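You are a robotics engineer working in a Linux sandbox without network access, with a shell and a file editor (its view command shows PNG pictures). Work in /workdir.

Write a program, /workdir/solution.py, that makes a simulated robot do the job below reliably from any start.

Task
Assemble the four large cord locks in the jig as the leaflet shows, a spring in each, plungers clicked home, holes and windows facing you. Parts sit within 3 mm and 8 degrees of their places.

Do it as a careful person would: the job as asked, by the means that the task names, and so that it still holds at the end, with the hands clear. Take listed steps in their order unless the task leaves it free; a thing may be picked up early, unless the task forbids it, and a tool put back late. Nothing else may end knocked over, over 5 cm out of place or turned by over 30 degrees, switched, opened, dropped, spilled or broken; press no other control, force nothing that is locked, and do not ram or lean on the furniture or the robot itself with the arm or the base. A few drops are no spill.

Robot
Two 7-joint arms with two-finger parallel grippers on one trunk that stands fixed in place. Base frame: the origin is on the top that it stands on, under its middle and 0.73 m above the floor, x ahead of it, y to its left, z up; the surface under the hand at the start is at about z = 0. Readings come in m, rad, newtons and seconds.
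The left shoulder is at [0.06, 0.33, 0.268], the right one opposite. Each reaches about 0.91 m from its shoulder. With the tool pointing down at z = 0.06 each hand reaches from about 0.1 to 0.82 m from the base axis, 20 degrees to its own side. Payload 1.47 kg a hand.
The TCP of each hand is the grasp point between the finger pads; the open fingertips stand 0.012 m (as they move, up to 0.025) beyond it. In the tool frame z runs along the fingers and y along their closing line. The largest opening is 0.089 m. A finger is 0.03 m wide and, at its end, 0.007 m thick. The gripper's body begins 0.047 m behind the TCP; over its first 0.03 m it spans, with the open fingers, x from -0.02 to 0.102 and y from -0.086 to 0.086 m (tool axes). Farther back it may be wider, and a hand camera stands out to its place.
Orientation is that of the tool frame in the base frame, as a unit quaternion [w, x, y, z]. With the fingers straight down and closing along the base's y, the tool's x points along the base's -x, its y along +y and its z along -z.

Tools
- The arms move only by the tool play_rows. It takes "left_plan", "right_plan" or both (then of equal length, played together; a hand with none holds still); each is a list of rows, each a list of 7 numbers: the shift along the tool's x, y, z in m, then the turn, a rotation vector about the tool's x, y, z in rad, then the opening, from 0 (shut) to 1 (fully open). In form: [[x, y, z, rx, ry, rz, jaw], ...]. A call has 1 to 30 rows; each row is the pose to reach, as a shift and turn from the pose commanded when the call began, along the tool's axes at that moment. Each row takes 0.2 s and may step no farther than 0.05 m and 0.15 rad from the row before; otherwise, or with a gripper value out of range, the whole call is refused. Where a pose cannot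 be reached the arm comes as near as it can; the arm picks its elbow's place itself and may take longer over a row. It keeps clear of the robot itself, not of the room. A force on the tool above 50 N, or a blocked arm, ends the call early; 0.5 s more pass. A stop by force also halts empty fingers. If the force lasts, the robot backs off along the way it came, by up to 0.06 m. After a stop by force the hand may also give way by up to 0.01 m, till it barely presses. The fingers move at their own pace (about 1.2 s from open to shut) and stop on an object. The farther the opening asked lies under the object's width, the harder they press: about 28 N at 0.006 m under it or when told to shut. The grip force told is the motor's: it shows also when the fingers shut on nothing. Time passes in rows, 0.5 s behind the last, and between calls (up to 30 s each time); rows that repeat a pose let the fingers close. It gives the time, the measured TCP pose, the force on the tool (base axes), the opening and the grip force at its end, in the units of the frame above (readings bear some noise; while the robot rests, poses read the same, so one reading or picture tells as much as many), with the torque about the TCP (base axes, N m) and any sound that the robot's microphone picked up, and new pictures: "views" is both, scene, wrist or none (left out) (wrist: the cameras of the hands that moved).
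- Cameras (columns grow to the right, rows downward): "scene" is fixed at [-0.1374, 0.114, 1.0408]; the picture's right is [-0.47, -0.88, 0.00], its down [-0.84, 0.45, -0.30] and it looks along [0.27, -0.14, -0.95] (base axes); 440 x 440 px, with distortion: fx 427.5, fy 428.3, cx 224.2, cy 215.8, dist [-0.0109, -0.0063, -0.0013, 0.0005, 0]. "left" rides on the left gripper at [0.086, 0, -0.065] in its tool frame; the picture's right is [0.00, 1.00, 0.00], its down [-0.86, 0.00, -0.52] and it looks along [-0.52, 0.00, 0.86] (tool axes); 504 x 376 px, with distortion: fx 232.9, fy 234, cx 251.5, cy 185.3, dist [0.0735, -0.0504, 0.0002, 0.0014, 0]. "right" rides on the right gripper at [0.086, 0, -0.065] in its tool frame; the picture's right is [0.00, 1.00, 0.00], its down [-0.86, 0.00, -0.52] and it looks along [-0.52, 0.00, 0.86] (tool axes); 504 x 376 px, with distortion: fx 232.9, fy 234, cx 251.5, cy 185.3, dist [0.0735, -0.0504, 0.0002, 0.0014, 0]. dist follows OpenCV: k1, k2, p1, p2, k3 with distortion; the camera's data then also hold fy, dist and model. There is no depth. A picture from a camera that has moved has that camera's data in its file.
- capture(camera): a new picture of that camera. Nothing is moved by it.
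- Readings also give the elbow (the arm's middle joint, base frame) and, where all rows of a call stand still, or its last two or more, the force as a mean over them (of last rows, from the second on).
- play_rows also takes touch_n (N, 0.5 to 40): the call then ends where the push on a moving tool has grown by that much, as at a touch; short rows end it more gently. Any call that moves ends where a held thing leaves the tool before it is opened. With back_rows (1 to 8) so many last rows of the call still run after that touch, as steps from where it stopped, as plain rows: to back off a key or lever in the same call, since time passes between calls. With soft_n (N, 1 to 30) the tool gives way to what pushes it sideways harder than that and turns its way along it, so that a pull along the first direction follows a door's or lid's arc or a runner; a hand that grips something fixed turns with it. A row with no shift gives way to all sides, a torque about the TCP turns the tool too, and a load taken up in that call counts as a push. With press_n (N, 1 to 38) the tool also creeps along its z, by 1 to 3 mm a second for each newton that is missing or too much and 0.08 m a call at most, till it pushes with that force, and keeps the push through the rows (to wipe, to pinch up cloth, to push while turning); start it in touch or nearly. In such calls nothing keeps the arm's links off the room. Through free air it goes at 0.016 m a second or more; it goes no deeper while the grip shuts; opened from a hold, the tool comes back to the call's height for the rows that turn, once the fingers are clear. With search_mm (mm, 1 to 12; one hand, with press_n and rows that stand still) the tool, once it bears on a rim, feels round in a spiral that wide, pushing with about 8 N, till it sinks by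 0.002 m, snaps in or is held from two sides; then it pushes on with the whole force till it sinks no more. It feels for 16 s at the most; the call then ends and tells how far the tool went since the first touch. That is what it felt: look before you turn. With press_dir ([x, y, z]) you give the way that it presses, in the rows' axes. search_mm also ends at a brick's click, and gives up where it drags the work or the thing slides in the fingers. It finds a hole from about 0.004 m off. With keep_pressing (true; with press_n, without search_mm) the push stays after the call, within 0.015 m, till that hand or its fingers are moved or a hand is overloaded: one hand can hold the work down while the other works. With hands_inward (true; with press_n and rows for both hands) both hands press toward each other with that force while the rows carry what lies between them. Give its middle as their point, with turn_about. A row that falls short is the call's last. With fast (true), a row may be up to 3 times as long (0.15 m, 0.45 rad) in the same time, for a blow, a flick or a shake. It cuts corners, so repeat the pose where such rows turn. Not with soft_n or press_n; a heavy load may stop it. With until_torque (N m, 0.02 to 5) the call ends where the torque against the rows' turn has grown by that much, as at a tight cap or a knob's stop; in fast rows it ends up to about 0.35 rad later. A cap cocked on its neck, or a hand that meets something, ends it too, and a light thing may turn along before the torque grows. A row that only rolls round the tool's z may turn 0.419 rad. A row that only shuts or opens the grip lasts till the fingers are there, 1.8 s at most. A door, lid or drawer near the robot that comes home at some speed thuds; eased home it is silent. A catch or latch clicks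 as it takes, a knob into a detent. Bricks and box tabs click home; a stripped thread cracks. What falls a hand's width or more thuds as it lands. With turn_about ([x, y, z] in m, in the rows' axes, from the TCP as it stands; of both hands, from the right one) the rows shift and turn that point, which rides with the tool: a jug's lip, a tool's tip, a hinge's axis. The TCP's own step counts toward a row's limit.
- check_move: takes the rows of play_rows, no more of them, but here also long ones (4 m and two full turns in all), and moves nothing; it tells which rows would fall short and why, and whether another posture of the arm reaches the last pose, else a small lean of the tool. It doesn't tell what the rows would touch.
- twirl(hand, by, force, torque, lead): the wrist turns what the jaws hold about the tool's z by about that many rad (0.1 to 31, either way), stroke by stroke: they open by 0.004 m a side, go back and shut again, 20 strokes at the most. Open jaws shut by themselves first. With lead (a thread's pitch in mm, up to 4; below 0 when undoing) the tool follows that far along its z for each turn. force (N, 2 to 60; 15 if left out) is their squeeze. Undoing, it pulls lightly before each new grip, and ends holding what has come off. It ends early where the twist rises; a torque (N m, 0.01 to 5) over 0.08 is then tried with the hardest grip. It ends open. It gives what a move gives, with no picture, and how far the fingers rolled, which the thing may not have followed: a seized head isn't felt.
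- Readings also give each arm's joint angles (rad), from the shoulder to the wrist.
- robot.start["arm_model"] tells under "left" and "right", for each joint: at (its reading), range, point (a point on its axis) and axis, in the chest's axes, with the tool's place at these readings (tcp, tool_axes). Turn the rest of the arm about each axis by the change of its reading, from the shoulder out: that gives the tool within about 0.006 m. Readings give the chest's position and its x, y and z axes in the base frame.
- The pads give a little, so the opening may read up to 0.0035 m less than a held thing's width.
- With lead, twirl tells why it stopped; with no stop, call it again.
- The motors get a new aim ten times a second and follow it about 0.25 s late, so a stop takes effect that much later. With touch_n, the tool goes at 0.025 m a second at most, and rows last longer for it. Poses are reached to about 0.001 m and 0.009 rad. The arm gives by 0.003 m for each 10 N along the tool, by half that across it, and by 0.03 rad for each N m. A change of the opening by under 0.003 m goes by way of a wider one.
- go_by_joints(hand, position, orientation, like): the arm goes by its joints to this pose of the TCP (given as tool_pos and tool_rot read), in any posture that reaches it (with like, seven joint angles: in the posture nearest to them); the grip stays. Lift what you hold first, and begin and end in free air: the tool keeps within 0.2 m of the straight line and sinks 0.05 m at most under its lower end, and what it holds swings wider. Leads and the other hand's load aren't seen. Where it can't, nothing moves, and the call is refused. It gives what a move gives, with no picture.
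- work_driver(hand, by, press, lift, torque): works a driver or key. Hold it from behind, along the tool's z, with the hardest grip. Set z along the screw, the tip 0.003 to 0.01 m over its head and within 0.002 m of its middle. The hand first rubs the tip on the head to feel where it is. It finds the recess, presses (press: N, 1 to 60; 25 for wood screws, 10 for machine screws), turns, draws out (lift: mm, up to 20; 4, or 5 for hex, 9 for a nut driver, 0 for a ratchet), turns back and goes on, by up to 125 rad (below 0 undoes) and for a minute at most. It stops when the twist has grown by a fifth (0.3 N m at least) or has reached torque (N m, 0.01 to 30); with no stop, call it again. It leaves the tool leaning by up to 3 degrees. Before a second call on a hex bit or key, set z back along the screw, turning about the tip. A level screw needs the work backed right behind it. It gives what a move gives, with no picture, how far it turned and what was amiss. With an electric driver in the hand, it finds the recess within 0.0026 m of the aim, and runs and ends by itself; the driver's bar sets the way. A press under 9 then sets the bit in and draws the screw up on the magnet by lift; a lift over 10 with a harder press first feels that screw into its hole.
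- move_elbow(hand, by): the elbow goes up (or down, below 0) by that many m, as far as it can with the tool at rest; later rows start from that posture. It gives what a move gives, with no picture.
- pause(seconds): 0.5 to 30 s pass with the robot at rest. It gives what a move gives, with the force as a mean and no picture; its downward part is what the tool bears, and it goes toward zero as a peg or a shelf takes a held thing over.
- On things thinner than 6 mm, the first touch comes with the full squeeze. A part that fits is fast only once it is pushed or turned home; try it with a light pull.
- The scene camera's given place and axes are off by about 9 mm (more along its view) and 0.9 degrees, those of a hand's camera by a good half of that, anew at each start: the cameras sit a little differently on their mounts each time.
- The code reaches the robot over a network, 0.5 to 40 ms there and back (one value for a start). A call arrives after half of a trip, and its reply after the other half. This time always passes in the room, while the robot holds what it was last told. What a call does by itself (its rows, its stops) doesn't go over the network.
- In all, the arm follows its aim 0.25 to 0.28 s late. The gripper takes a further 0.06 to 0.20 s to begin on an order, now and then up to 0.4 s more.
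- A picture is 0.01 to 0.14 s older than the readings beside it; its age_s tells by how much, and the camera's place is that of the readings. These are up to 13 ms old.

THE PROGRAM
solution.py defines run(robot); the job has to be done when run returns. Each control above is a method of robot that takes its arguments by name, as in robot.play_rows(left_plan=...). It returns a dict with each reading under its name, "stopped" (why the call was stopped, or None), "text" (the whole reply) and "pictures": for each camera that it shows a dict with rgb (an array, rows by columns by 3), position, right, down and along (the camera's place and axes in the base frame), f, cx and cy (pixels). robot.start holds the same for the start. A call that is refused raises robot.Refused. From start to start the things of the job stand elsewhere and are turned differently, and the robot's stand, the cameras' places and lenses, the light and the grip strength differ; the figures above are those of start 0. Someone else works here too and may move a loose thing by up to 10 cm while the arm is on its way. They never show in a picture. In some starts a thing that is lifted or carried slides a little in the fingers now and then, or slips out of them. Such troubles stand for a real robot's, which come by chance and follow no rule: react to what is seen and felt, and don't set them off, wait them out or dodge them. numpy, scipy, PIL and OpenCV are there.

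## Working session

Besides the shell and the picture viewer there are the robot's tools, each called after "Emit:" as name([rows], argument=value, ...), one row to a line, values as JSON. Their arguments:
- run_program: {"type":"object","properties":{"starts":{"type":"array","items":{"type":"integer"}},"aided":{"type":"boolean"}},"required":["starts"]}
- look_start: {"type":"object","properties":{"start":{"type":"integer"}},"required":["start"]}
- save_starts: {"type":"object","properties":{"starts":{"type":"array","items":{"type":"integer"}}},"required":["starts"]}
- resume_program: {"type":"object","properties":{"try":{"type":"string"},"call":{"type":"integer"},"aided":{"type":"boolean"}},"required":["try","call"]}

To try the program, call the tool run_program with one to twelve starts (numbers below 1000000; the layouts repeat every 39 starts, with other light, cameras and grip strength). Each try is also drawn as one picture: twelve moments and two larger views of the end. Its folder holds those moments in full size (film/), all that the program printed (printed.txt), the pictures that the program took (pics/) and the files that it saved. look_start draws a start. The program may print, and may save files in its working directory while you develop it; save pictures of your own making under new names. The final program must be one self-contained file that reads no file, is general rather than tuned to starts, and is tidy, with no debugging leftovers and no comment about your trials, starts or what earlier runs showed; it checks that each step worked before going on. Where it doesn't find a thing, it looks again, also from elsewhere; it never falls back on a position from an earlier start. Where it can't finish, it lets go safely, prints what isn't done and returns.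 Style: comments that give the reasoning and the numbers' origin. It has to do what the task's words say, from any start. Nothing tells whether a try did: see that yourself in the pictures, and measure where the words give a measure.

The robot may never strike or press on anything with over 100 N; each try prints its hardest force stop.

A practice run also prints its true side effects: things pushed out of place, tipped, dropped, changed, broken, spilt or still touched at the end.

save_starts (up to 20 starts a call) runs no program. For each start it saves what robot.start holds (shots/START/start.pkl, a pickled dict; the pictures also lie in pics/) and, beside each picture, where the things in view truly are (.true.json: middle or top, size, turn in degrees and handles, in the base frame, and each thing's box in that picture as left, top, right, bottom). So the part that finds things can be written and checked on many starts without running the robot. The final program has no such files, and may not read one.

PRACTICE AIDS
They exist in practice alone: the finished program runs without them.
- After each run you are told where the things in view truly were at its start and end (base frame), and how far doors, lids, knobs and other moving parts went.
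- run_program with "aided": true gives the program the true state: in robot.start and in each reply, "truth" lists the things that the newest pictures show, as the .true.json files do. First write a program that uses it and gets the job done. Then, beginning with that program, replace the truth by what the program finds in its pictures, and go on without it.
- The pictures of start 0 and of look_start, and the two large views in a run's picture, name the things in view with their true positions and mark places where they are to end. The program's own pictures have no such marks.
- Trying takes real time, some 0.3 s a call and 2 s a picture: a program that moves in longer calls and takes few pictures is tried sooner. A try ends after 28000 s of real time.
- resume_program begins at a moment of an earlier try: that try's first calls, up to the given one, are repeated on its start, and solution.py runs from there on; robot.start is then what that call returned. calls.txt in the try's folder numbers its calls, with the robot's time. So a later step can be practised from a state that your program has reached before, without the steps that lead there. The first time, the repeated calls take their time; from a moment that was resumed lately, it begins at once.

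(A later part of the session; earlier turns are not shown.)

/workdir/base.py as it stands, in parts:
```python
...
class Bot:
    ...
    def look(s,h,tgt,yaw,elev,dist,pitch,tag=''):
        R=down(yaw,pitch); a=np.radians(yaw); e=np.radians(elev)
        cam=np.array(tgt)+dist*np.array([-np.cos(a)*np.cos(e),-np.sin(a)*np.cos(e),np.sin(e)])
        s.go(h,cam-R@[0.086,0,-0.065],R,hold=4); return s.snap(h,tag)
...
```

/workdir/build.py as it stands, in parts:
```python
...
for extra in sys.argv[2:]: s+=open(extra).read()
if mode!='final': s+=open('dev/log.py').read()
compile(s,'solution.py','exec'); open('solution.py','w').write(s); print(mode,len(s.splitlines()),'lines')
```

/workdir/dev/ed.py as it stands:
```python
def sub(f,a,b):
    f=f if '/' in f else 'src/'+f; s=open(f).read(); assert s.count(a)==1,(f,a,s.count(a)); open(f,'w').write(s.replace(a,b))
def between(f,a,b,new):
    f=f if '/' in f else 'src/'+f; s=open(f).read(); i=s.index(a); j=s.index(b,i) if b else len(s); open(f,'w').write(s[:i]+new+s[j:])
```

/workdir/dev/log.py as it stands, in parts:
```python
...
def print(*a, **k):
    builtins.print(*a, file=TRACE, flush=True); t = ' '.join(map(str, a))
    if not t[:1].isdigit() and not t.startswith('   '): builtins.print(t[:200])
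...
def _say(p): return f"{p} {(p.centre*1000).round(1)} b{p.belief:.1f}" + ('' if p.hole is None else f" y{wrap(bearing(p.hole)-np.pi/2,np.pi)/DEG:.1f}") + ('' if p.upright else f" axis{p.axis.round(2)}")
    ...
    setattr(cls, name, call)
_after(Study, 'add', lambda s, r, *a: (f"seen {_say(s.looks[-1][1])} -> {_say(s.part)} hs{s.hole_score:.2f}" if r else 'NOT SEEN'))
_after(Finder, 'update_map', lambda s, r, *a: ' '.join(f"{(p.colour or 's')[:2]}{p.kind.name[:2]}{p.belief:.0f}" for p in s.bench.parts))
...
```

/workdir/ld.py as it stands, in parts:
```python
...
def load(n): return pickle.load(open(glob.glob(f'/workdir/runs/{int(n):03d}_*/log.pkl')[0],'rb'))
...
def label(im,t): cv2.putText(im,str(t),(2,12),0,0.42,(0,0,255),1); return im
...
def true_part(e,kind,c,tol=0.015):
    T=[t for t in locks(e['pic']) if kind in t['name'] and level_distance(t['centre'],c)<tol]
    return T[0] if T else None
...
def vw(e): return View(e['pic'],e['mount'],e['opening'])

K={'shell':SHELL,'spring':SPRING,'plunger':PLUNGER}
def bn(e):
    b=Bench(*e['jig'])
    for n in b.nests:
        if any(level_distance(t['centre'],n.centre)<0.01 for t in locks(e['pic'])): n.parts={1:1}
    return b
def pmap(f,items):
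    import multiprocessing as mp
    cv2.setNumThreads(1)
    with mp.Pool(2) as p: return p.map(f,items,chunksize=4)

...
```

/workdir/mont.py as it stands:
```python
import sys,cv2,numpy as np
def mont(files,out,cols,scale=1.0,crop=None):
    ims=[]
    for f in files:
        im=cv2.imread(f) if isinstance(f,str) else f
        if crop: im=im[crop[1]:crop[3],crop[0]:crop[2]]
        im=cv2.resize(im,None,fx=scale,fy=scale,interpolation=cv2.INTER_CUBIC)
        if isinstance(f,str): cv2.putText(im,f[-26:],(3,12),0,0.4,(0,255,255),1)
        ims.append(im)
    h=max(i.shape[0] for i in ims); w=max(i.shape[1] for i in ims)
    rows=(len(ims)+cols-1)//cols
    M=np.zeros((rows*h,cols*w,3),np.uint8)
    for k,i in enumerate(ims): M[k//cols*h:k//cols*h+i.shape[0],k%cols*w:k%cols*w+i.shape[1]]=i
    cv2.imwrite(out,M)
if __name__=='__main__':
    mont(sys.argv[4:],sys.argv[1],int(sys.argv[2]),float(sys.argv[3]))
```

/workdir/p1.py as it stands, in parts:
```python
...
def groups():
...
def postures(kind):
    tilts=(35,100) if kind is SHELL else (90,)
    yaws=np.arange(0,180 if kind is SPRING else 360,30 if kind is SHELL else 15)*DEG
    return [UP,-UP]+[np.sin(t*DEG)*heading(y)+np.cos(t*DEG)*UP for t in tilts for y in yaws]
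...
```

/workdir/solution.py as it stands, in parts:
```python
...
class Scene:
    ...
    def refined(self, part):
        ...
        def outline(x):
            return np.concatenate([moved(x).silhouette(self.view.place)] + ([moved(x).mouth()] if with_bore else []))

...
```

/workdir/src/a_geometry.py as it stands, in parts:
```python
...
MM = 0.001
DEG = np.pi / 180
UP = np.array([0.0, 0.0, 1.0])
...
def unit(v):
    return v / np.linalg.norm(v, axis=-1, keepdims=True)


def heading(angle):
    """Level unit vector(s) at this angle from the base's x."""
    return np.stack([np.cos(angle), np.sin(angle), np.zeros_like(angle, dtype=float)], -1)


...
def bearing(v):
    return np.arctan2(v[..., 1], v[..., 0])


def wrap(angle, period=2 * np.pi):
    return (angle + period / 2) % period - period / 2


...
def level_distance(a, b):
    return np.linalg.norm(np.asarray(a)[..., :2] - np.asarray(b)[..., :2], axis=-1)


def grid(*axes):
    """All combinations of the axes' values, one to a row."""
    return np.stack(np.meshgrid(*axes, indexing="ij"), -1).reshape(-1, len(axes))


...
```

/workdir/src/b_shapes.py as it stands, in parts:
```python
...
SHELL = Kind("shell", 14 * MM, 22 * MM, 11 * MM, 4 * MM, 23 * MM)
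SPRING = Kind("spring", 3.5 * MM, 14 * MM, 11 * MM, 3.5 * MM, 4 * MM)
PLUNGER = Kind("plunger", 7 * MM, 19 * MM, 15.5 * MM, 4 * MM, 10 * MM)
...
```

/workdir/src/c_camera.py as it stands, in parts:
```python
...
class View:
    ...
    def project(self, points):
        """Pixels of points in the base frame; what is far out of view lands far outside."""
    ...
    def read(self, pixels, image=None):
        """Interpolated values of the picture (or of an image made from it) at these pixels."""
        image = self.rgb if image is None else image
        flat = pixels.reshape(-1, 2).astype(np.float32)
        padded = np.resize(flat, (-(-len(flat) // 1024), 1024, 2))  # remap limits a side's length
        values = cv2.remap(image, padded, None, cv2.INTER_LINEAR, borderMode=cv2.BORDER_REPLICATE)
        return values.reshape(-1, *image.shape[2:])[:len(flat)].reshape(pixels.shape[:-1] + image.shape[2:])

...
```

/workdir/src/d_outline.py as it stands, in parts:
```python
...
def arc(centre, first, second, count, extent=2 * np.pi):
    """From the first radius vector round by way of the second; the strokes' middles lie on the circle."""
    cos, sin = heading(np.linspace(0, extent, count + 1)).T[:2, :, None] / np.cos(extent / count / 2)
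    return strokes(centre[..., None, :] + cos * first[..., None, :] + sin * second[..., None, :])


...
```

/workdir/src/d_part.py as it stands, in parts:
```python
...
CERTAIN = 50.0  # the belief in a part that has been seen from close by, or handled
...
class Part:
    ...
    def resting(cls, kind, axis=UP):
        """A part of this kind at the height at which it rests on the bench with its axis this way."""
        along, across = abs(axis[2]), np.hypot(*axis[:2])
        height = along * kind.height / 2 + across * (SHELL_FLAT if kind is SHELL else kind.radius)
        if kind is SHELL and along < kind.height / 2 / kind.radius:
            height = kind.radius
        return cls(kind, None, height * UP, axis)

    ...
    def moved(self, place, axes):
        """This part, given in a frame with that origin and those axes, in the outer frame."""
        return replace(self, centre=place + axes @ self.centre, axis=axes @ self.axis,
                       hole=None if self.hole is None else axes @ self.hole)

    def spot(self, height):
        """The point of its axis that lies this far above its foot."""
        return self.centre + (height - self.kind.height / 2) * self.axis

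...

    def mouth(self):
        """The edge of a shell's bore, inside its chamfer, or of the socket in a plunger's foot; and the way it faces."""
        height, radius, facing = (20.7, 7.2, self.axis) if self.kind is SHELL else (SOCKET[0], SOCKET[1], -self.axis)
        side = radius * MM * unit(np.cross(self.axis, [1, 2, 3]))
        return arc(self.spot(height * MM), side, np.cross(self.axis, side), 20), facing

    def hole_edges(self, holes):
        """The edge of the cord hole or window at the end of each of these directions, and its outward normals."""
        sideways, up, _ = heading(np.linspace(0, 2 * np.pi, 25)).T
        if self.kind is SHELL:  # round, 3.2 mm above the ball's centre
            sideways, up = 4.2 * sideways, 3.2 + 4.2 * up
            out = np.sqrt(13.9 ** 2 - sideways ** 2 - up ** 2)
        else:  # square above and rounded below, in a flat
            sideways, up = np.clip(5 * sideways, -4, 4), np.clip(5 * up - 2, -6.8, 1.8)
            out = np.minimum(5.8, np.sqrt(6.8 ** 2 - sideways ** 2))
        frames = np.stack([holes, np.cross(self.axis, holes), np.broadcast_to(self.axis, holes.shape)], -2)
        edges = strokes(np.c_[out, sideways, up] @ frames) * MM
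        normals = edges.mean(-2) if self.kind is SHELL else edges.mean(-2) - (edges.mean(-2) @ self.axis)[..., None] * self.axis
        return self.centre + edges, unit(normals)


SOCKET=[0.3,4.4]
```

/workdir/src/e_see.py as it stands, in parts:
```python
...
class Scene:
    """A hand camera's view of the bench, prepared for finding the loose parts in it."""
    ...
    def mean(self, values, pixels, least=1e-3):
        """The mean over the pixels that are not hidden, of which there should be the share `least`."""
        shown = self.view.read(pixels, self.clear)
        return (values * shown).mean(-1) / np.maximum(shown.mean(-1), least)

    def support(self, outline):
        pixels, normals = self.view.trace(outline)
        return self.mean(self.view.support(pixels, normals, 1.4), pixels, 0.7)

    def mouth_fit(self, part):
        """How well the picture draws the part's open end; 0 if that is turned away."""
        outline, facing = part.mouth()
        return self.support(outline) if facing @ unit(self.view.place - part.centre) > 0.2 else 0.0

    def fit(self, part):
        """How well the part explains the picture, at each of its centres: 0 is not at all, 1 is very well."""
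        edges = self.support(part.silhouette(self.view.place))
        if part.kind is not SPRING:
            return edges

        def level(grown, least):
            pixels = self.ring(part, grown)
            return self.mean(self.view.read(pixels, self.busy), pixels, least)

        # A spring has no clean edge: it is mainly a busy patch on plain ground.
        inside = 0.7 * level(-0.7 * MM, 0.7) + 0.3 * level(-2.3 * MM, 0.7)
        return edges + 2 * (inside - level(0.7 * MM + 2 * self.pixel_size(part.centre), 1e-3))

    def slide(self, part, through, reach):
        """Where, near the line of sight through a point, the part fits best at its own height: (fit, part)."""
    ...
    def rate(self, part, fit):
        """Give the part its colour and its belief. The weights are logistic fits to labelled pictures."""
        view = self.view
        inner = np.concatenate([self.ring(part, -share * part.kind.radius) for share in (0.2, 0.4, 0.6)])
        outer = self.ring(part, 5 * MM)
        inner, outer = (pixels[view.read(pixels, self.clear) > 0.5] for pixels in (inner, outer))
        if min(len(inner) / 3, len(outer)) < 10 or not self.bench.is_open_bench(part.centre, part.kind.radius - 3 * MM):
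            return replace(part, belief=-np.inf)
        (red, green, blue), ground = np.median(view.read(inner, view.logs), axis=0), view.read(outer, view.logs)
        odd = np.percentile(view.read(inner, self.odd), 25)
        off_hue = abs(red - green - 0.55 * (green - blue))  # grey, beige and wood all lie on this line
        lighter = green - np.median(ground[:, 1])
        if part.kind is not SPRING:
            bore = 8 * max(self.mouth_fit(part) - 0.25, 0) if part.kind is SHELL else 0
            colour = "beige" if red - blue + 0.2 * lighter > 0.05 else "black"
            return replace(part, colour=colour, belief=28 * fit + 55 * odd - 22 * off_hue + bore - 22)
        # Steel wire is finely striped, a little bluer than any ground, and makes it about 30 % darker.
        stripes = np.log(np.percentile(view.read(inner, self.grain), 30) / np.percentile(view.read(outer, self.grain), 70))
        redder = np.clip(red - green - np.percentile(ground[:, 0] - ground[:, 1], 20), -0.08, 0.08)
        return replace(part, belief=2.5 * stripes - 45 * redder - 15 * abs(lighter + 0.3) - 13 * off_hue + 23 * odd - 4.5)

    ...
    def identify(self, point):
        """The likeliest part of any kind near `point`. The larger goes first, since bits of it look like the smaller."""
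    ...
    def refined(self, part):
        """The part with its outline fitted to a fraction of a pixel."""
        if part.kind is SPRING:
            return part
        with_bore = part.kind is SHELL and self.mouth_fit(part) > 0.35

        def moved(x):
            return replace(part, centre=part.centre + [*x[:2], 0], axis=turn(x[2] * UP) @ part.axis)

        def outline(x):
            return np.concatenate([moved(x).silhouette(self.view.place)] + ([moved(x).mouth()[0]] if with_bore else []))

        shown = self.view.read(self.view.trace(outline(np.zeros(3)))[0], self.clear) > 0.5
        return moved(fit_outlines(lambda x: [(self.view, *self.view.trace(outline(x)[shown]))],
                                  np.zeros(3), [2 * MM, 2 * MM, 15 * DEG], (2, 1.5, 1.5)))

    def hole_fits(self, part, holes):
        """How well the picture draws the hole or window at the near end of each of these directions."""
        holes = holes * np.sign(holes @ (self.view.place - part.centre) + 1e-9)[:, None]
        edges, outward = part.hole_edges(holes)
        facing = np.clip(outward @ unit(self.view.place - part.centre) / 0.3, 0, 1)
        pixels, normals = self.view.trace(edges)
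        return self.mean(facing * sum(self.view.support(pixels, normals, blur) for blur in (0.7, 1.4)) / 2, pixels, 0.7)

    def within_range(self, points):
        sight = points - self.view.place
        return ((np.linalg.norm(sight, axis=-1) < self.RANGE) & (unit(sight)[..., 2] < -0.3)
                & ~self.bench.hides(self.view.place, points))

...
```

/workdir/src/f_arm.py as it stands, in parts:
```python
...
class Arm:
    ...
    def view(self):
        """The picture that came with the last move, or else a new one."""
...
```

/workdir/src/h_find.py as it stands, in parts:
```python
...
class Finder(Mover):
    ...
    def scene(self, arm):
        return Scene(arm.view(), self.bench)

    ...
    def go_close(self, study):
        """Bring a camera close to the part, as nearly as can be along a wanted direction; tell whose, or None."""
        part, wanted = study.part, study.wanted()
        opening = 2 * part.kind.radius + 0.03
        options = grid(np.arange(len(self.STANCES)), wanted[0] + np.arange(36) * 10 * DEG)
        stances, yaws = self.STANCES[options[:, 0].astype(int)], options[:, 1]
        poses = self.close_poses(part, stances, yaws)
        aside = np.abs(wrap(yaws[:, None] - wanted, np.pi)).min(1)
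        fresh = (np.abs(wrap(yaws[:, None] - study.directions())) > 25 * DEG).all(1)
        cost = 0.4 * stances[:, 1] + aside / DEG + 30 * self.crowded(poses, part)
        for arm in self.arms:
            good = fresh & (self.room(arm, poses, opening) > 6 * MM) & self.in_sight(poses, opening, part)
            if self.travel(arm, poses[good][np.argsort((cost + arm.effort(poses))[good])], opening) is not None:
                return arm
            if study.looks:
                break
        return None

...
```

```bash
cd /workdir && cat > p2.py <<'E'
from ld import *
from p1 import postures
R=pickle.load(open('post.pkl','rb'))
def scatter(cs,cams):
    s=heading(bearing(cs-cams)); W=np.eye(3)-0.9*s[:,:,None]*s[:,None,:]; c=np.linalg.solve(W.sum(0),np.einsum('nij,nj->i',W,cs)); d=cs-c
    return np.sqrt(np.einsum('ni,nij,nj->',d,W,d)/len(cs))*1000
for kn in sys.argv[1:]:
  kind=K[kn]; A=np.array(postures(kind))
  for key,k,tilt,c,L in sorted([x for x in R if x[1]==kn and x[2] is not None],key=lambda x:x[2]):
    L=L[:2] if key[1]!='d' else [L[0],L[1]] if len(L)>1 else L
    F=np.mean([l['rows'][0] for l in L],0); M=np.array([l['rows'][2] for l in L]); H=np.mean([l['rows'][3] for l in L],0).max(1)
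    S=np.array([scatter(np.array([l['rows'][1][j] for l in L]),np.array([l['cam'] for l in L])) for j in range(len(A))])
    j=2+np.argmax(F[2:]); s=f"{key[0][2:3]}/{key[0][-2:]}/{L[0]['i']:<2} n{len(L)} t{tilt:<3.0f} F{F[0]:.2f}/{F[j]:.2f} S{S[0]:.1f}/{S[j]:.1f}"
    if kn=='plunger':
        o=2+(j-2+12)%24; s+=f" up M{M[:,0].max():.2f} H{H[0]:.2f} inv M{M[:,1].max():.2f} H{H[1]:.2f}"
        if tilt>45 and tilt<135: s+=f" | y{bearing(A[j])/DEG:.0f} M{M[:,j].round(2)} H{H[j]:.2f} opp M{M[:,o].round(2)} H{H[o]:.2f}"
    if kn=='shell': j=2+np.argmax((F+M.mean(0))[2:]); s+=f" M{M[:,0].mean():.2f} H{H[0]:.2f}/{H[1]:.2f} tilted F{F[j]:.2f} M{M[:,j].mean():.2f} H{H[j]:.2f} {A[j,2]:.1f}"
    if kn=='spring': s+=f" b{[round(float(l['bel'])) for l in L]}"
    print(s)
E
python p2.py plunger spring
```

```text
7/46/44 n2 t0   F0.72/0.58 S0.1/1.2 up M0.00 H0.29 inv M0.37 H0.22
7/46/50 n2 t0   F0.64/0.44 S0.5/1.0 up M0.00 H0.49 inv M0.22 H0.18
7/46/53 n2 t0   F0.74/0.46 S0.5/1.0 up M0.00 H0.60 inv M0.19 H0.20
7/46/58 n2 t0   F0.86/0.46 S0.5/1.8 up M0.00 H0.48 inv M0.30 H0.22
7/46/64 n2 t0   F0.72/0.53 S0.4/0.8 up M0.00 H0.56 inv M0.25 H0.29
7/48/50 n2 t0   F0.72/0.59 S0.1/1.1 up M0.00 H0.32 inv M0.26 H0.21
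7/48/56 n2 t0   F0.75/0.39 S0.5/1.4 up M0.00 H0.61 inv M0.34 H0.32
7/48/59 n2 t0   F0.81/0.43 S0.5/0.9 up M0.00 H0.48 inv M0.36 H0.28
7/48/64 n2 t0   F0.81/0.40 S0.4/3.7 up M0.00 H0.36 inv M0.47 H0.20
7/48/70 n2 t0   F0.73/0.42 S0.4/0.1 up M0.00 H0.54 inv M0.35 H0.26
8/42/11 n2 t0   F0.81/0.50 S0.3/1.1 up M0.00 H0.48 inv M0.30 H0.23
8/42/33 n2 t0   F0.62/0.42 S0.4/0.3 up M0.00 H0.28 inv M0.47 H0.24
8/44/9  n2 t0   F0.71/0.42 S0.0/1.3 up M0.00 H0.28 inv M0.35 H0.27
8/44/35 n2 t0   F0.80/0.47 S0.4/1.8 up M0.00 H0.34 inv M0.26 H0.22
8/44/57 n2 t0   F0.88/0.45 S0.5/1.8 up M0.00 H0.56 inv M0.37 H0.25
8/46/10 n2 t0   F0.67/0.49 S0.4/1.1 up M0.00 H0.35 inv M0.24 H0.29
8/46/14 n2 t0   F0.70/0.44 S0.5/1.0 up M0.00 H0.61 inv M0.17 H0.19
8/46/31 n2 t0   F0.71/0.56 S0.1/1.0 up M0.00 H0.26 inv M0.29 H0.22
8/46/48 n2 t0   F0.86/0.50 S0.6/0.2 up M0.00 H0.51 inv M0.30 H0.24
8/48/9  n2 t0   F0.76/0.39 S0.4/3.1 up M0.00 H0.49 inv M0.34 H0.29
8/48/13 n2 t0   F0.83/0.43 S0.5/0.4 up M0.00 H0.49 inv M0.38 H0.31
8/49/8  n2 t0   F0.65/0.48 S0.5/0.9 up M0.00 H0.59 inv M0.18 H0.29
8/49/25 n2 t0   F0.61/0.42 S0.6/1.1 up M0.00 H0.43 inv M0.39 H0.23
8/49/28 n2 t0   F0.75/0.47 S0.5/1.9 up M0.00 H0.42 inv M0.35 H0.20
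8/49/40 n2 t0   F0.70/0.52 S0.0/0.3 up M0.00 H0.42 inv M0.38 H0.24
8/52/15 n2 t0   F0.78/0.52 S0.3/1.0 up M0.00 H0.57 inv M0.28 H0.23
8/52/32 n2 t0   F0.85/0.49 S0.4/1.7 up M0.00 H0.48 inv M0.41 H0.27
8/42/16 n2 t89  F0.30/0.62 S3.2/0.9 up M0.00 H0.09 inv M0.17 H0.16 | y-105 M[0.39 0.  ] H0.22 opp M[0. 0.] H0.22
8/42/39 n2 t89  F0.26/0.82 S2.3/0.2 up M0.00 H0.14 inv M0.11 H0.15 | y120 M[0.   0.11] H0.22 opp M[0.01 0.  ] H0.37
8/44/15 n2 t89  F0.42/0.65 S1.3/0.2 up M0.00 H0.19 inv M0.10 H0.24 | y15 M[0.   0.33] H0.20 opp M[0. 0.] H0.24
8/44/41 n2 t89  F0.44/0.81 S2.8/0.1 up M0.00 H0.19 inv M0.04 H0.11 | y150 M[0.   0.27] H0.26 opp M[0.15 0.  ] H0.26
8/44/62 n2 t89  F0.28/0.72 S1.8/0.1 up M0.00 H0.18 inv M0.12 H0.16 | y-30 M[0. 0.] H0.27 opp M[-0.01  0.  ] H0.23
8/46/53 n2 t89  F0.40/0.70 S2.3/0.2 up M0.00 H0.18 inv M0.05 H0.08 | y75 M[0.   0.06] H0.20 opp M[0. 0.] H0.30
8/49/14 n2 t89  F0.41/0.55 S0.3/1.7 up M0.00 H0.17 inv M0.18 H0.21 | y-45 M[0. 0.] H0.26 opp M[0.12 0.52] H0.19
8/49/33 n2 t89  F0.36/0.71 S3.0/0.2 up M0.00 H0.21 inv M0.27 H0.29 | y0 M[0. 0.] H0.25 opp M[0.02 0.38] H0.23
8/49/45 n2 t89  F0.35/0.66 S1.2/0.1 up M0.00 H0.15 inv M0.11 H0.23 | y-165 M[0.21 0.06] H0.21 opp M[0. 0.] H0.27
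8/46/37 n2 t180 F0.90/0.43 S0.4/1.4 up M0.00 H0.19 inv M0.20 H0.34
8/48/18 n2 t180 F0.72/0.38 S0.2/0.2 up M0.00 H0.27 inv M0.57 H0.27
7/42/24 n2 t0   F1.62/0.96 S0.0/1.2 b[6, 6]
7/42/28 n2 t0   F1.54/0.99 S0.1/0.6 b[5, 6]
7/42/32 n2 t0   F1.11/0.84 S0.1/0.1 b[0, -1]
7/42/43 n2 t0   F1.57/0.93 S0.2/2.5 b[9, 7]
7/44/27 n2 t0   F1.54/0.97 S0.3/0.7 b[3, 7]
7/44/32 n2 t0   F1.47/1.07 S0.2/1.7 b[7, 5]
7/44/37 n2 t0   F1.41/1.04 S0.1/0.9 b[5, 6]
7/44/42 n2 t0   F1.60/0.99 S0.3/1.2 b[5, 6]
7/46/24 n2 t0   F1.49/0.97 S0.3/0.9 b[6, 7]
7/46/29 n2 t0   F1.30/0.87 S0.5/3.5 b[6, 4]
7/46/34 n2 t0   F1.74/1.13 S0.3/1.7 b[7, 6]
7/46/39 n2 t0   F1.87/1.14 S0.3/3.0 b[7, 5]
7/48/27 n2 t0   F1.66/0.96 S0.0/1.9 b[2, 1]
7/48/32 n2 t0   F1.50/0.90 S0.1/1.6 b[2, 1]
7/48/35 n2 t0   F1.60/0.97 S0.1/3.4 b[6, 6]
7/48/40 n2 t0   F1.55/1.05 S0.1/1.2 b[6, 6]
7/48/45 n2 t0   F1.44/0.96 S0.1/1.7 b[6, 6]
8/42/20 n2 t0   F1.64/0.98 S0.1/0.2 b[5, 7]
8/42/23 n2 t0   F1.64/1.03 S0.0/0.4 b[6, 6]
8/42/43 n2 t0   F1.49/0.88 S0.3/0.4 b[5, 6]
8/44/19 n2 t0   F1.44/1.07 S0.1/1.7 b[6, 5]
8/44/45 n2 t0   F1.50/1.16 S0.3/2.6 b[6, 6]
8/46/17 n2 t0   F1.55/0.85 S0.2/1.5 b[6, 7]
8/46/41 n2 t0   F1.58/1.03 S0.2/1.7 b[5, 6]
8/48/22 n2 t0   F1.61/0.97 S0.1/3.3 b[9, 9]
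8/52/20 n2 t0   F1.43/1.11 S0.1/0.4 b[4, 4]
8/52/35 n2 t0   F1.14/0.83 S0.2/1.7 b[1, 3]
7/44/46 n2 t90  F0.70/1.49 S2.0/0.1 b[7, 6]
8/42/28 n2 t90  F0.72/1.70 S3.1/0.1 b[5, 4]
8/42/48 n2 t90  F0.76/1.56 S3.1/0.2 b[9, 8]
8/44/24 n2 t90  F0.65/1.53 S2.9/0.1 b[5, 5]
8/44/50 n2 t90  F0.76/1.57 S0.4/0.2 b[7, 5]
8/46/22 n2 t90  F0.63/1.64 S3.4/0.1 b[5, 6]
8/46/46 n2 t90  F0.82/1.52 S3.4/0.1 b[1, 4]
8/48/27 n2 t90  F0.55/1.55 S0.6/0.3 b[3, 3]
8/49/18 n2 t90  F0.68/1.30 S1.0/0.1 b[5, 2]
8/52/40 n2 t90  F0.60/1.45 S2.2/0.2 b[6, 4]
```

```bash
cd /workdir && cat > p3.py <<'E'
from ld import *
from p1 import groups,postures
R={x[0]:x for x in pickle.load(open('post.pkl','rb'))}; A=np.array(postures(PLUNGER)); out=[]
for key,L in groups().items():
    _,kn,tilt,c,looks=R[key]
    if kn!='plunger' or tilt is None: continue
    F=np.mean([l['rows'][0] for l in looks],0); j=0 if tilt<5 or tilt>170 else 2+np.argmax(F[2:])
    for (i,e,_,_),l in zip(L,looks):
        sc=Scene(vw(e),bn(e)); p=sc.refined(Part(PLUNGER,None,l['rows'][1][j],A[j])); s=unit(sc.view.place-p.centre); a=p.axis*np.sign(p.axis@s)
        if a@s<0.4: continue
        u=unit(np.cross(a,s)); w=np.cross(a,u); g=grid(*[np.linspace(-8,8,64)*MM]*2)
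        im=sc.view.read(sc.view.project(p.centre+9*MM*a+g@[w,u])).reshape(64,64,3)
        out.append((key[0][-2:],i,tilt,a@s,im))
pickle.dump(out,open('ends.pkl','wb'))
out.sort(key=lambda o:-o[2])
ims=[label(cv2.resize((255*(np.clip(o[4],0,255)/255)**0.6).astype('uint8')[...,::-1].copy(),(80,80)),k) for k,o in enumerate(out)]
ims+=[ims[0]*0]*(-len(ims)%12); cv2.imwrite('v/a.png',np.vstack([np.hstack(ims[i:i+12]) for i in range(0,len(ims),12)])[:640])
print(len(out),[(k,o[2]) for k,o in enumerate(out) if k==0 or o[2]!=out[k-1][2]])
E
python p3.py
```

```text
93 [(0, 180), (8, 89), (28, 0)]
```

View /workdir/v/a.png

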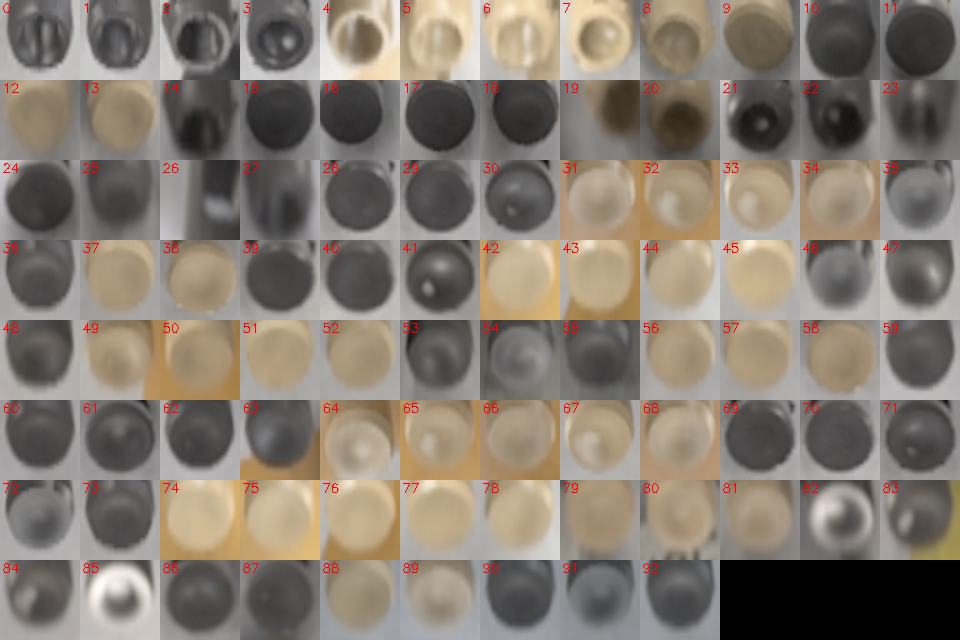

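```bash
cd /workdir && cat > p4.py <<'E'
from ld import *
out=pickle.load(open('ends.pkl','rb')); out.sort(key=lambda o:-o[2])
g=grid(*[np.linspace(-8,8,64)]*2); r=np.linalg.norm(g,axis=1).reshape(64,64)
foot=set(range(9))|{14,19,20,21,22,23,27,26}
rows=[]
for k,o in enumerate(out):
    L=np.log(o[4]+10).mean(-1); gy,gx=np.gradient(L,0.254)
    dark=np.median(L[(r>5)&(r<5.8)])-np.median(L[r<3.5]); m=(r<5.3)
    lap=np.abs(cv2.GaussianBlur(L,(0,0),1)-cv2.GaussianBlur(L,(0,0),4))
    rows.append((k,k in foot,o[2],o[3],dark,np.median(np.abs(gx[m])),np.median(lap[m])))
for x in rows:
    if x[1] or x[2]>45 or x[6]>0.013 or x[4]>0.12: print(x[0],'FOOT' if x[1] else 'cap ',x[2],np.round(x[3:],3))
X=np.array([x[4:] for x in rows if x[2]==0]); print(np.percentile(X,[50,75,90],axis=0))
E
python p4.py; python p2.py shell | awk 'NR%3==0 || $3!="t0"'
```

```text
0 FOOT 180 [ 0.522 -0.016  0.266  0.134]
1 FOOT 180 [0.516 0.193 0.21  0.104]
2 FOOT 180 [0.514 0.828 0.29  0.122]
3 FOOT 180 [0.897 0.217 0.18  0.11 ]
4 FOOT 180 [0.51  0.985 0.197 0.1  ]
5 FOOT 180 [0.505 0.299 0.096 0.045]
6 FOOT 180 [0.51  0.118 0.092 0.044]
7 FOOT 180 [0.9   0.373 0.132 0.052]
8 FOOT 89 [0.749 0.31  0.077 0.045]
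9 cap  89 [0.752 0.09  0.035 0.017]
10 cap  89 [ 0.572 -0.072  0.048  0.024]
11 cap  89 [0.807 0.092 0.038 0.016]
12 cap  89 [ 0.524 -0.006  0.026  0.012]
13 cap  89 [ 0.725 -0.01   0.036  0.015]
14 FOOT 89 [0.411 0.349 0.143 0.073]
15 cap  89 [0.677 0.11  0.044 0.019]
16 cap  89 [0.764 0.276 0.048 0.028]
17 cap  89 [0.784 0.069 0.041 0.015]
18 cap  89 [0.628 0.324 0.058 0.031]
19 FOOT 89 [0.503 0.197 0.083 0.034]
20 FOOT 89 [0.82  0.633 0.088 0.056]
21 FOOT 89 [0.814 0.541 0.125 0.109]
22 FOOT 89 [0.625 0.714 0.15  0.1  ]
23 FOOT 89 [0.442 0.479 0.181 0.072]
24 cap  89 [0.849 0.075 0.04  0.02 ]
25 cap  89 [0.428 0.34  0.047 0.038]
26 FOOT 89 [0.524 0.082 0.135 0.058]
27 FOOT 89 [0.438 0.052 0.109 0.041]
28 cap  0 [ 0.887 -0.01   0.031  0.017]
29 cap  0 [0.887 0.049 0.042 0.02 ]
30 cap  0 [ 0.895 -0.013  0.062  0.048]
31 cap  0 [0.519 0.181 0.05  0.022]
32 cap  0 [ 0.525 -0.03   0.037  0.027]
33 cap  0 [ 0.539 -0.009  0.032  0.026]
34 cap  0 [0.514 0.09  0.037 0.017]
35 cap  0 [0.512 0.318 0.072 0.04 ]
36 cap  0 [0.505 0.178 0.041 0.036]
38 cap  0 [ 0.896 -0.003  0.03   0.019]
39 cap  0 [0.895 0.04  0.026 0.017]
40 cap  0 [0.894 0.008 0.039 0.019]
41 cap  0 [ 0.887 -0.1    0.096  0.062]
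46 cap  0 [0.48  0.348 0.092 0.04 ]
47 cap  0 [0.493 0.318 0.123 0.064]
48 cap  0 [0.476 0.199 0.072 0.049]
49 cap  0 [0.51  0.113 0.053 0.027]
52 cap  0 [0.555 0.056 0.021 0.014]
53 cap  0 [0.508 0.008 0.099 0.064]
54 cap  0 [0.517 0.108 0.057 0.034]
55 cap  0 [0.49  0.211 0.052 0.032]
56 cap  0 [0.549 0.041 0.03  0.015]
59 cap  0 [0.587 0.107 0.04  0.026]
60 cap  0 [0.564 0.141 0.033 0.028]
61 cap  0 [0.927 0.079 0.064 0.041]
62 cap  0 [0.595 0.095 0.054 0.04 ]
63 cap  0 [0.56  0.183 0.074 0.04 ]
64 cap  0 [ 0.516 -0.112  0.052  0.025]
65 cap  0 [0.505 0.033 0.027 0.022]
66 cap  0 [0.508 0.101 0.028 0.015]
67 cap  0 [ 0.55  -0.007  0.038  0.027]
68 cap  0 [0.511 0.096 0.04  0.017]
69 cap  0 [0.89  0.035 0.029 0.014]
70 cap  0 [0.892 0.007 0.031 0.015]
71 cap  0 [0.892 0.007 0.05  0.037]
72 cap  0 [0.518 0.347 0.079 0.04 ]
73 cap  0 [0.508 0.167 0.033 0.031]
78 cap  0 [0.496 0.075 0.03  0.014]
80 cap  0 [0.518 0.117 0.034 0.017]
81 cap  0 [0.512 0.043 0.025 0.019]
82 cap  0 [0.498 0.656 0.172 0.094]
83 cap  0 [0.509 0.103 0.063 0.056]
84 cap  0 [0.501 0.265 0.086 0.064]
85 cap  0 [0.497 0.824 0.136 0.078]
86 cap  0 [ 0.895 -0.077  0.038  0.028]
87 cap  0 [0.895 0.074 0.032 0.018]
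89 cap  0 [0.586 0.121 0.04  0.019]
90 cap  0 [0.549 0.175 0.04  0.031]
91 cap  0 [0.506 0.382 0.087 0.028]
92 cap  0 [0.499 0.282 0.046 0.044]
[[0.0538 0.0368 0.0216]
 [0.1411 0.0542 0.0366]
 [0.3034 0.0866 0.053 ]]
7/42/16 n1 t0   F0.92/0.77 S0.0/0.0 M0.73 H0.77/0.36 tilted F0.77 M0.24 H0.37 0.8
7/44/9  n2 t0   F0.67/0.78 S0.6/0.5 M0.75 H0.32/0.17 tilted F0.74 M0.21 H0.28 0.8
7/46/6  n1 t0   F0.85/0.76 S0.0/0.0 M0.72 H0.57/0.37 tilted F0.64 M0.26 H0.30 -0.2
7/46/16 n1 t0   F0.86/0.77 S0.0/0.0 M0.57 H0.71/0.35 tilted F0.61 M0.29 H0.38 -0.2
7/48/12 n2 t0   F0.81/0.67 S0.4/2.2 M0.71 H0.54/0.25 tilted F0.63 M0.28 H0.28 0.8
8/42/7  n1 t0   F0.91/0.73 S0.0/0.0 M0.75 H0.67/0.44 tilted F0.66 M0.34 H0.27 0.8
8/44/4  n2 t0   F0.84/0.66 S0.5/1.2 M0.66 H0.31/0.29 tilted F0.66 M0.22 H0.30 0.8
8/44/66 n2 t0   F0.86/0.66 S0.5/1.7 M0.68 H0.41/0.33 tilted F0.65 M0.20 H0.27 -0.2
8/46/63 n1 t0   F0.88/0.72 S0.0/0.0 M0.59 H0.64/0.36 tilted F0.69 M0.25 H0.36 -0.2
8/49/4  n1 t0   F0.91/0.73 S0.0/0.0 M0.63 H0.80/0.48 tilted F0.58 M0.34 H0.35 -0.2
8/49/53 n1 t0   F0.82/0.71 S0.0/0.0 M0.49 H0.57/0.36 tilted F0.62 M0.39 H0.43 -0.2
8/52/47 n1 t0   F0.83/0.66 S0.0/0.0 M0.56 H0.79/0.37 tilted F0.45 M0.43 H0.33 -0.2
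8/52/28 n2 t34  F0.54/0.69 S1.9/0.1 M0.13 H0.42/0.22 tilted F0.68 M0.52 H0.22 0.8
8/42/56 n2 t180 F0.87/0.53 S0.1/2.7 M0.12 H0.34/0.61 tilted F0.47 M0.29 H0.24 -0.2
8/44/71 n2 t180 F0.89/0.65 S0.0/2.3 M0.13 H0.30/0.33 tilted F0.56 M0.26 H0.32 0.8
8/52/10 n2 t180 F0.88/0.64 S0.2/3.1 M0.15 H0.35/0.40 tilted F0.58 M0.22 H0.25 0.8
```

```bash
cd /workdir && cat > /tmp/e3.py <<'E'
import sys; sys.path.insert(0,'dev')
from ed import *
between('d_part.py','    def mouth(self):','    def hole_edges','''    def mouth(self):
        """The inner edge of the chamfer round a shell's bore."""
        side = 7.2 * MM * unit(np.cross(self.axis, [1, 2, 3]))
        return arc(self.spot(20.7 * MM), side, np.cross(self.axis, side), 20)

''')
sub('d_part.py','\n\nSOCKET=[0.3,4.4]\n','')
between('e_see.py','    def mouth_fit(','    def fit(self','''    def mouth_fit(self, part):
        """How much better than by chance the picture draws a shell's mouth; 0 if that is turned away."""
        facing = part.kind is SHELL and part.axis @ unit(self.view.place - part.centre) > 0.2
        return self.support(part.mouth()) - 0.25 if facing else 0.0

''')
sub('e_see.py','''            bore = 8 * max(self.mouth_fit(part) - 0.25, 0) if part.kind is SHELL else 0
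''','''            bore = 8 * max(self.mouth_fit(part), 0)
''')
sub('e_see.py','part.kind is SHELL and self.mouth_fit(part) > 0.35','self.mouth_fit(part) > 0.1')
sub('e_see.py','[moved(x).mouth()[0]] if','[moved(x).mouth()] if')
sub('e_see.py','''    def within_range(''','''    def end_evidence(self, plunger):
        """Above 0 if the plunger is the way round that it is said to be, as the end in sight tells.

        The cap is smooth, the foot has a socket. The limits lie between the shading's slopes (a mm)
        that pictures of either end show; a black cap that faces up mirrors the lamps.
        """
        sight = unit(self.view.place - plunger.centre)
        facing = plunger.axis @ sight
        if abs(facing) < 0.4:
            return 0.0
        side = unit(np.cross(plunger.axis, sight) + 1e-9)
        disc = grid(*[np.arange(-5, 5.1, 0.5) * MM] * 2)
        disc = disc[np.linalg.norm(disc, axis=1) < 5.3 * MM] @ [side, np.cross(plunger.axis, side)]
        disc += plunger.centre + 9 * MM * np.sign(facing) * plunger.axis
        one, other = (self.view.read(self.view.project(disc + way * side), self.view.logs).mean(-1) for way in (-MM / 4, MM / 4))
        limit = 0.13 if plunger.colour == "black" and not plunger.lying else 0.065
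        return facing * np.log(limit / (2 * np.median(np.abs(one - other)) + 1e-3))

    def within_range(''')
open('src/e_study.py','w').write('''

def resting_axes(kind):
    """The ways in which a part can come to rest, upright first. A shell can also lean on its rim or lie on a hole."""
    if kind is not SHELL:
        return [UP, *heading(np.arange(18) * 10 * DEG)]
    return [UP, -UP] + [np.sin(tilt * DEG) * way + np.cos(tilt * DEG) * UP
                        for tilt in (35, 100) for way in heading(np.arange(12) * 30 * DEG)]


class Look:
    """One picture of a part, with the part's best place in it for each way that it might rest."""

    def __init__(self, scene, seen, weight):
        self.scene, self.seen = scene, seen
        self.weight = weight / (1 + np.exp(-seen.belief))
        self.direction = bearing(seen.centre - scene.view.place)
        fits, self.options = zip(*(scene.slide(replace(Part.resting(seen.kind, axis), colour=seen.colour), seen.centre, 4 * MM)
                                   for axis in resting_axes(seen.kind)))
        self.fits = np.array(fits) + [scene.mouth_fit(option) for option in self.options]
        self.fits[0] += 0.05  # parts are set out upright


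class Study:
    """Close looks at one part from several sides, and what they say together."""

    OBLIQUE = 40 * DEG  # seen from this far aside, a plunger's window moves most as it turns

    def __init__(self, part):
        self.part, self.looks = part, []
        self.hole_score = self.end_score = 0.0

    @property
    def directions(self):
        return np.array([look.direction for look in self.looks])

    def add(self, scene, weight=1.0):
        """Take in another picture. False if it does not show the part about where it should be."""
        seen = scene.best(self.part.kind, self.part.centre, 8 * MM) if self.looks else scene.identify(self.part.centre)
        if seen.belief < -3:
            return False
        self.looks.append(Look(scene, seen, weight))
        way = np.argmax(sum(min(look.weight, 1) * look.fits for look in self.looks))
        sightings = [(look.scene, look.scene.refined(look.options[way])) for look in self.looks]
        # Across the line of sight a picture is about three times as exact as along it.
        weights = [look.weight * (np.eye(3) - 0.9 * np.outer(sight, sight)) for look, sight in zip(self.looks, heading(self.directions))]
        centre = np.linalg.solve(sum(weights), sum(w @ part.centre for w, (_, part) in zip(weights, sightings)))
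        clearest = max(self.looks, key=lambda look: look.seen.belief)
        self.part = replace(clearest.options[way], centre=centre, belief=CERTAIN)
        if seen.kind is not SPRING and self.part.upright:
            self.part.hole, self.hole_score = self.find_hole(sightings)
        if seen.kind is PLUNGER:
            self.tell_ends(sightings)
        return True

    @staticmethod
    def find_hole(sightings):
        yaws = np.arange(180) * DEG
        scores = np.array([scene.hole_fits(part, heading(yaws)) for scene, part in sightings])
        total = scores.sum(0)
        best = np.argmax(total)
        offsets = wrap(yaws - yaws[best], np.pi)
        crest = np.maximum(total - 0.8 * total[best], 1e-9) * (np.abs(offsets) < 12 * DEG)
        return heading(yaws[best] + crest @ offsets / crest.sum()), scores[:, best].max()

    def tell_ends(self, sightings):
        """Turn the plunger end for end if its ends say so. On one that stands, the window's height has a say too."""
        self.end_score = sum(scene.end_evidence(part) for scene, part in sightings)
        if self.part.upright:
            _, inverted = self.find_hole([(scene, replace(part, axis=-UP)) for scene, part in sightings])
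            self.end_score += 3 * (self.hole_score - inverted) + 0.3
        if self.end_score < 0:
            self.part = replace(self.part, axis=-self.part.axis, hole=None)

    def wanted(self):
        """The directions, modulo 180 degrees, from which another look is needed."""
        part, taken = self.part, self.directions
        if not self.looks:
            return np.arange(12) * 15 * DEG if part.hole is None else bearing(part.hole) + np.array([self.OBLIQUE, -self.OBLIQUE])
        if part.kind is SHELL and part.upright and self.hole_score > 0.5:
            return np.zeros(0)
        if part.kind is PLUNGER and part.lying and abs(self.end_score) < 0.5:
            return bearing(part.axis)[None]
        if part.kind is PLUNGER and part.upright:
            wanted, leeway = bearing(part.hole) + np.array([self.OBLIQUE, -self.OBLIQUE]), 20 * DEG
        else:
            wanted, leeway = taken[:1] + np.pi / 2, 45 * DEG
        return wanted[(np.abs(wrap(wanted[:, None] - taken, np.pi)) > leeway).all(1)]
''')
sub('e_study.py','''np.arange(12) * 15 * DEG if part.hole is None else bearing(part.hole) + np.array([self.OBLIQUE, -self.OBLIQUE])
''','''np.arange(12) * 15 * DEG if part.hole is None else bearing(part.hole)[None] + self.OBLIQUE * (part.kind is PLUNGER)
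''')
sub('h_find.py','study.directions()','study.directions')
sub('dev/log.py','_say(s.looks[-1][1])} -> {_say(s.part)} hs{s.hole_score:.2f}','_say(s.looks[-1].seen)} -> {_say(s.part)} hs{s.hole_score:.2f} es{s.end_score:.2f}')
E
python /tmp/e3.py; cat > p5.py <<'E'
from ld import *
from p1 import groups
def work(g):
    key,L=g; kind=K[L[0][2]]; c=L[0][3]; st=Study(Part(kind,None,c)); t=true_part(L[0][1],kind.name,c); o=[]
    for i,e,_,_ in L:
        ok=st.add(Scene(vw(e),bn(e))); p=st.part
        o.append((ok,p.kind.name,p.tilt/DEG,bearing(p.axis)/DEG,st.end_score,level_distance(p.centre,c)*1000,np.nan if p.hole is None or not t else wrap(bearing(p.hole)/DEG-t['yaw']-90,180)))
    return f"{key[0][2:3]}/{key[0][-2:]}/{L[0][0]}",kind.name,t and t['tilt'],o
if __name__=='__main__':
    R=pmap(work,list(groups().items()))
    for n,k,t,o in R:
        if t is None: continue
        if t>5 and k!='spring' or any(not x[0] or x[1]!=k or abs(x[2]-t)>15 for x in o): print(n,k,t,' | '.join(f"{'' if x[0] else 'NO '}{x[1][:2]} t{x[2]:.0f} y{x[3]:.0f} e{x[4]:.1f} d{x[5]:.1f}" for x in o))
    print('end score upright',np.percentile([o[-1][4] for n,k,t,o in R if k=='plunger' and t==0],[0,10,50]))
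    for kk in K: print(kk,'pos',np.percentile([o[-1][5] for n,k,t,o in R if k==kk and t==0],[50,90,100]),'yaw',np.nanpercentile(np.abs([o[-1][6] for n,k,t,o in R if k==kk and t==0]+[0]),[50,90,100]))
E
python p5.py
```

```text
7/42/32 spring 0 sp t0 y0 e0.0 d0.8 | sp t0 y0 e0.0 d1.4 | sp t0 y0 e0.0 d1.6 | sp t0 y0 e0.0 d1.5 | sp t0 y0 e0.0 d1.5 | sp t0 y0 e0.0 d1.5 | sp t0 y0 e0.0 d1.4 | sp t0 y0 e0.0 d1.5 | NO sp t0 y0 e0.0 d1.5 | sp t0 y0 e0.0 d1.5
8/42/16 plunger 89 pl t90 y-100 e-0.1 d1.7 | NO pl t90 y-100 e-0.1 d1.7 | pl t90 y-100 e-0.5 d1.6 | pl t90 y-100 e-0.5 d1.4
8/42/39 plunger 89 pl t90 y120 e0.0 d1.3 | pl t90 y-60 e-0.1 d0.7 | pl t90 y-60 e-0.5 d0.5 | pl t90 y-60 e-0.5 d0.6
8/42/56 shell 180 sh t180 y-180 e0.0 d0.6 | sh t180 y-180 e0.0 d0.7 | sh t180 y-180 e0.0 d0.8 | sh t180 y-180 e0.0 d0.9
8/44/9 plunger 0 pl t180 y-180 e-0.1 d1.5 | pl t0 y0 e1.7 d1.4 | pl t0 y0 e2.6 d1.0
8/44/15 plunger 89 sh t35 y-90 e0.0 d6.1 | NO sh t35 y-90 e0.0 d6.1 | NO sh t35 y-90 e0.0 d6.1 | sh t100 y-120 e0.0 d7.6
8/44/41 plunger 89 sh t180 y-180 e0.0 d5.1 | sh t100 y-90 e0.0 d6.1 | NO sh t100 y-90 e0.0 d6.1 | sh t100 y180 e0.0 d5.4
8/44/62 plunger 89 pl t90 y-30 e-0.3 d1.0 | pl t90 y-30 e-0.3 d0.8 | pl t90 y-30 e-0.6 d1.3 | pl t90 y-30 e-0.6 d1.1
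8/44/71 shell 180 sh t180 y-180 e0.0 d0.4 | sh t180 y-180 e0.0 d0.3 | sh t180 y-180 e0.0 d0.5 | sh t180 y-180 e0.0 d0.5
8/46/31 plunger 0 sh t100 y90 e0.0 d7.7 | sh t100 y60 e0.0 d5.5 | sh t100 y60 e0.0 d4.0
8/46/37 plunger 180 pl t180 y-180 e-0.1 d1.1 | pl t180 y-180 e-0.5 d1.2 | pl t180 y-180 e-0.8 d1.3 | pl t180 y-180 e-1.1 d1.3
8/46/53 plunger 89 pl t90 y70 e0.0 d1.7 | pl t90 y-100 e-0.4 d2.2 | pl t90 y-100 e-0.5 d1.9 | pl t90 y-100 e-0.5 d1.9
8/48/18 plunger 180 pl t180 y-180 e-0.4 d1.5 | pl t180 y-180 e-0.6 d1.1 | pl t180 y-180 e-0.7 d0.7 | pl t180 y-180 e-0.8 d0.7
8/49/14 plunger 89 sh t100 y-90 e0.0 d27.7 | NO sh t100 y-90 e0.0 d27.7 | NO sh t100 y-90 e0.0 d27.7 | NO sh t100 y-90 e0.0 d27.7
8/49/33 plunger 89 pl t90 y-170 e-0.6 d1.7 | NO pl t90 y-170 e-0.6 d1.7 | pl t90 y-170 e-0.6 d0.6 | pl t90 y-180 e-1.0 d0.7
8/49/45 plunger 89 pl t90 y20 e0.4 d0.5 | NO pl t90 y20 e0.4 d0.5 | NO pl t90 y20 e0.4 d0.5 | pl t90 y20 e0.7 d0.5
8/52/10 shell 180 sh t180 y-180 e0.0 d0.8 | sh t180 y-180 e0.0 d1.4 | sh t180 y-180 e0.0 d0.7 | sh t180 y-180 e0.0 d0.8
8/52/28 shell 34 sh t35 y30 e0.0 d1.9 | sh t35 y30 e0.0 d1.8 | sh t35 y30 e0.0 d1.9 | sh t35 y60 e0.0 d1.8
end score upright [0.     1.1392 2.2235]
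shell pos [ 1.2915  2.4033 28.1894] yaw [ 0.92    2.7431 83.9525]
spring pos [1.2686 1.5703 1.6326] yaw [0. 0. 0.]
plunger pos [1.2086 1.4327 3.9533] yaw [ 0.8477  2.7228 15.4332]
```

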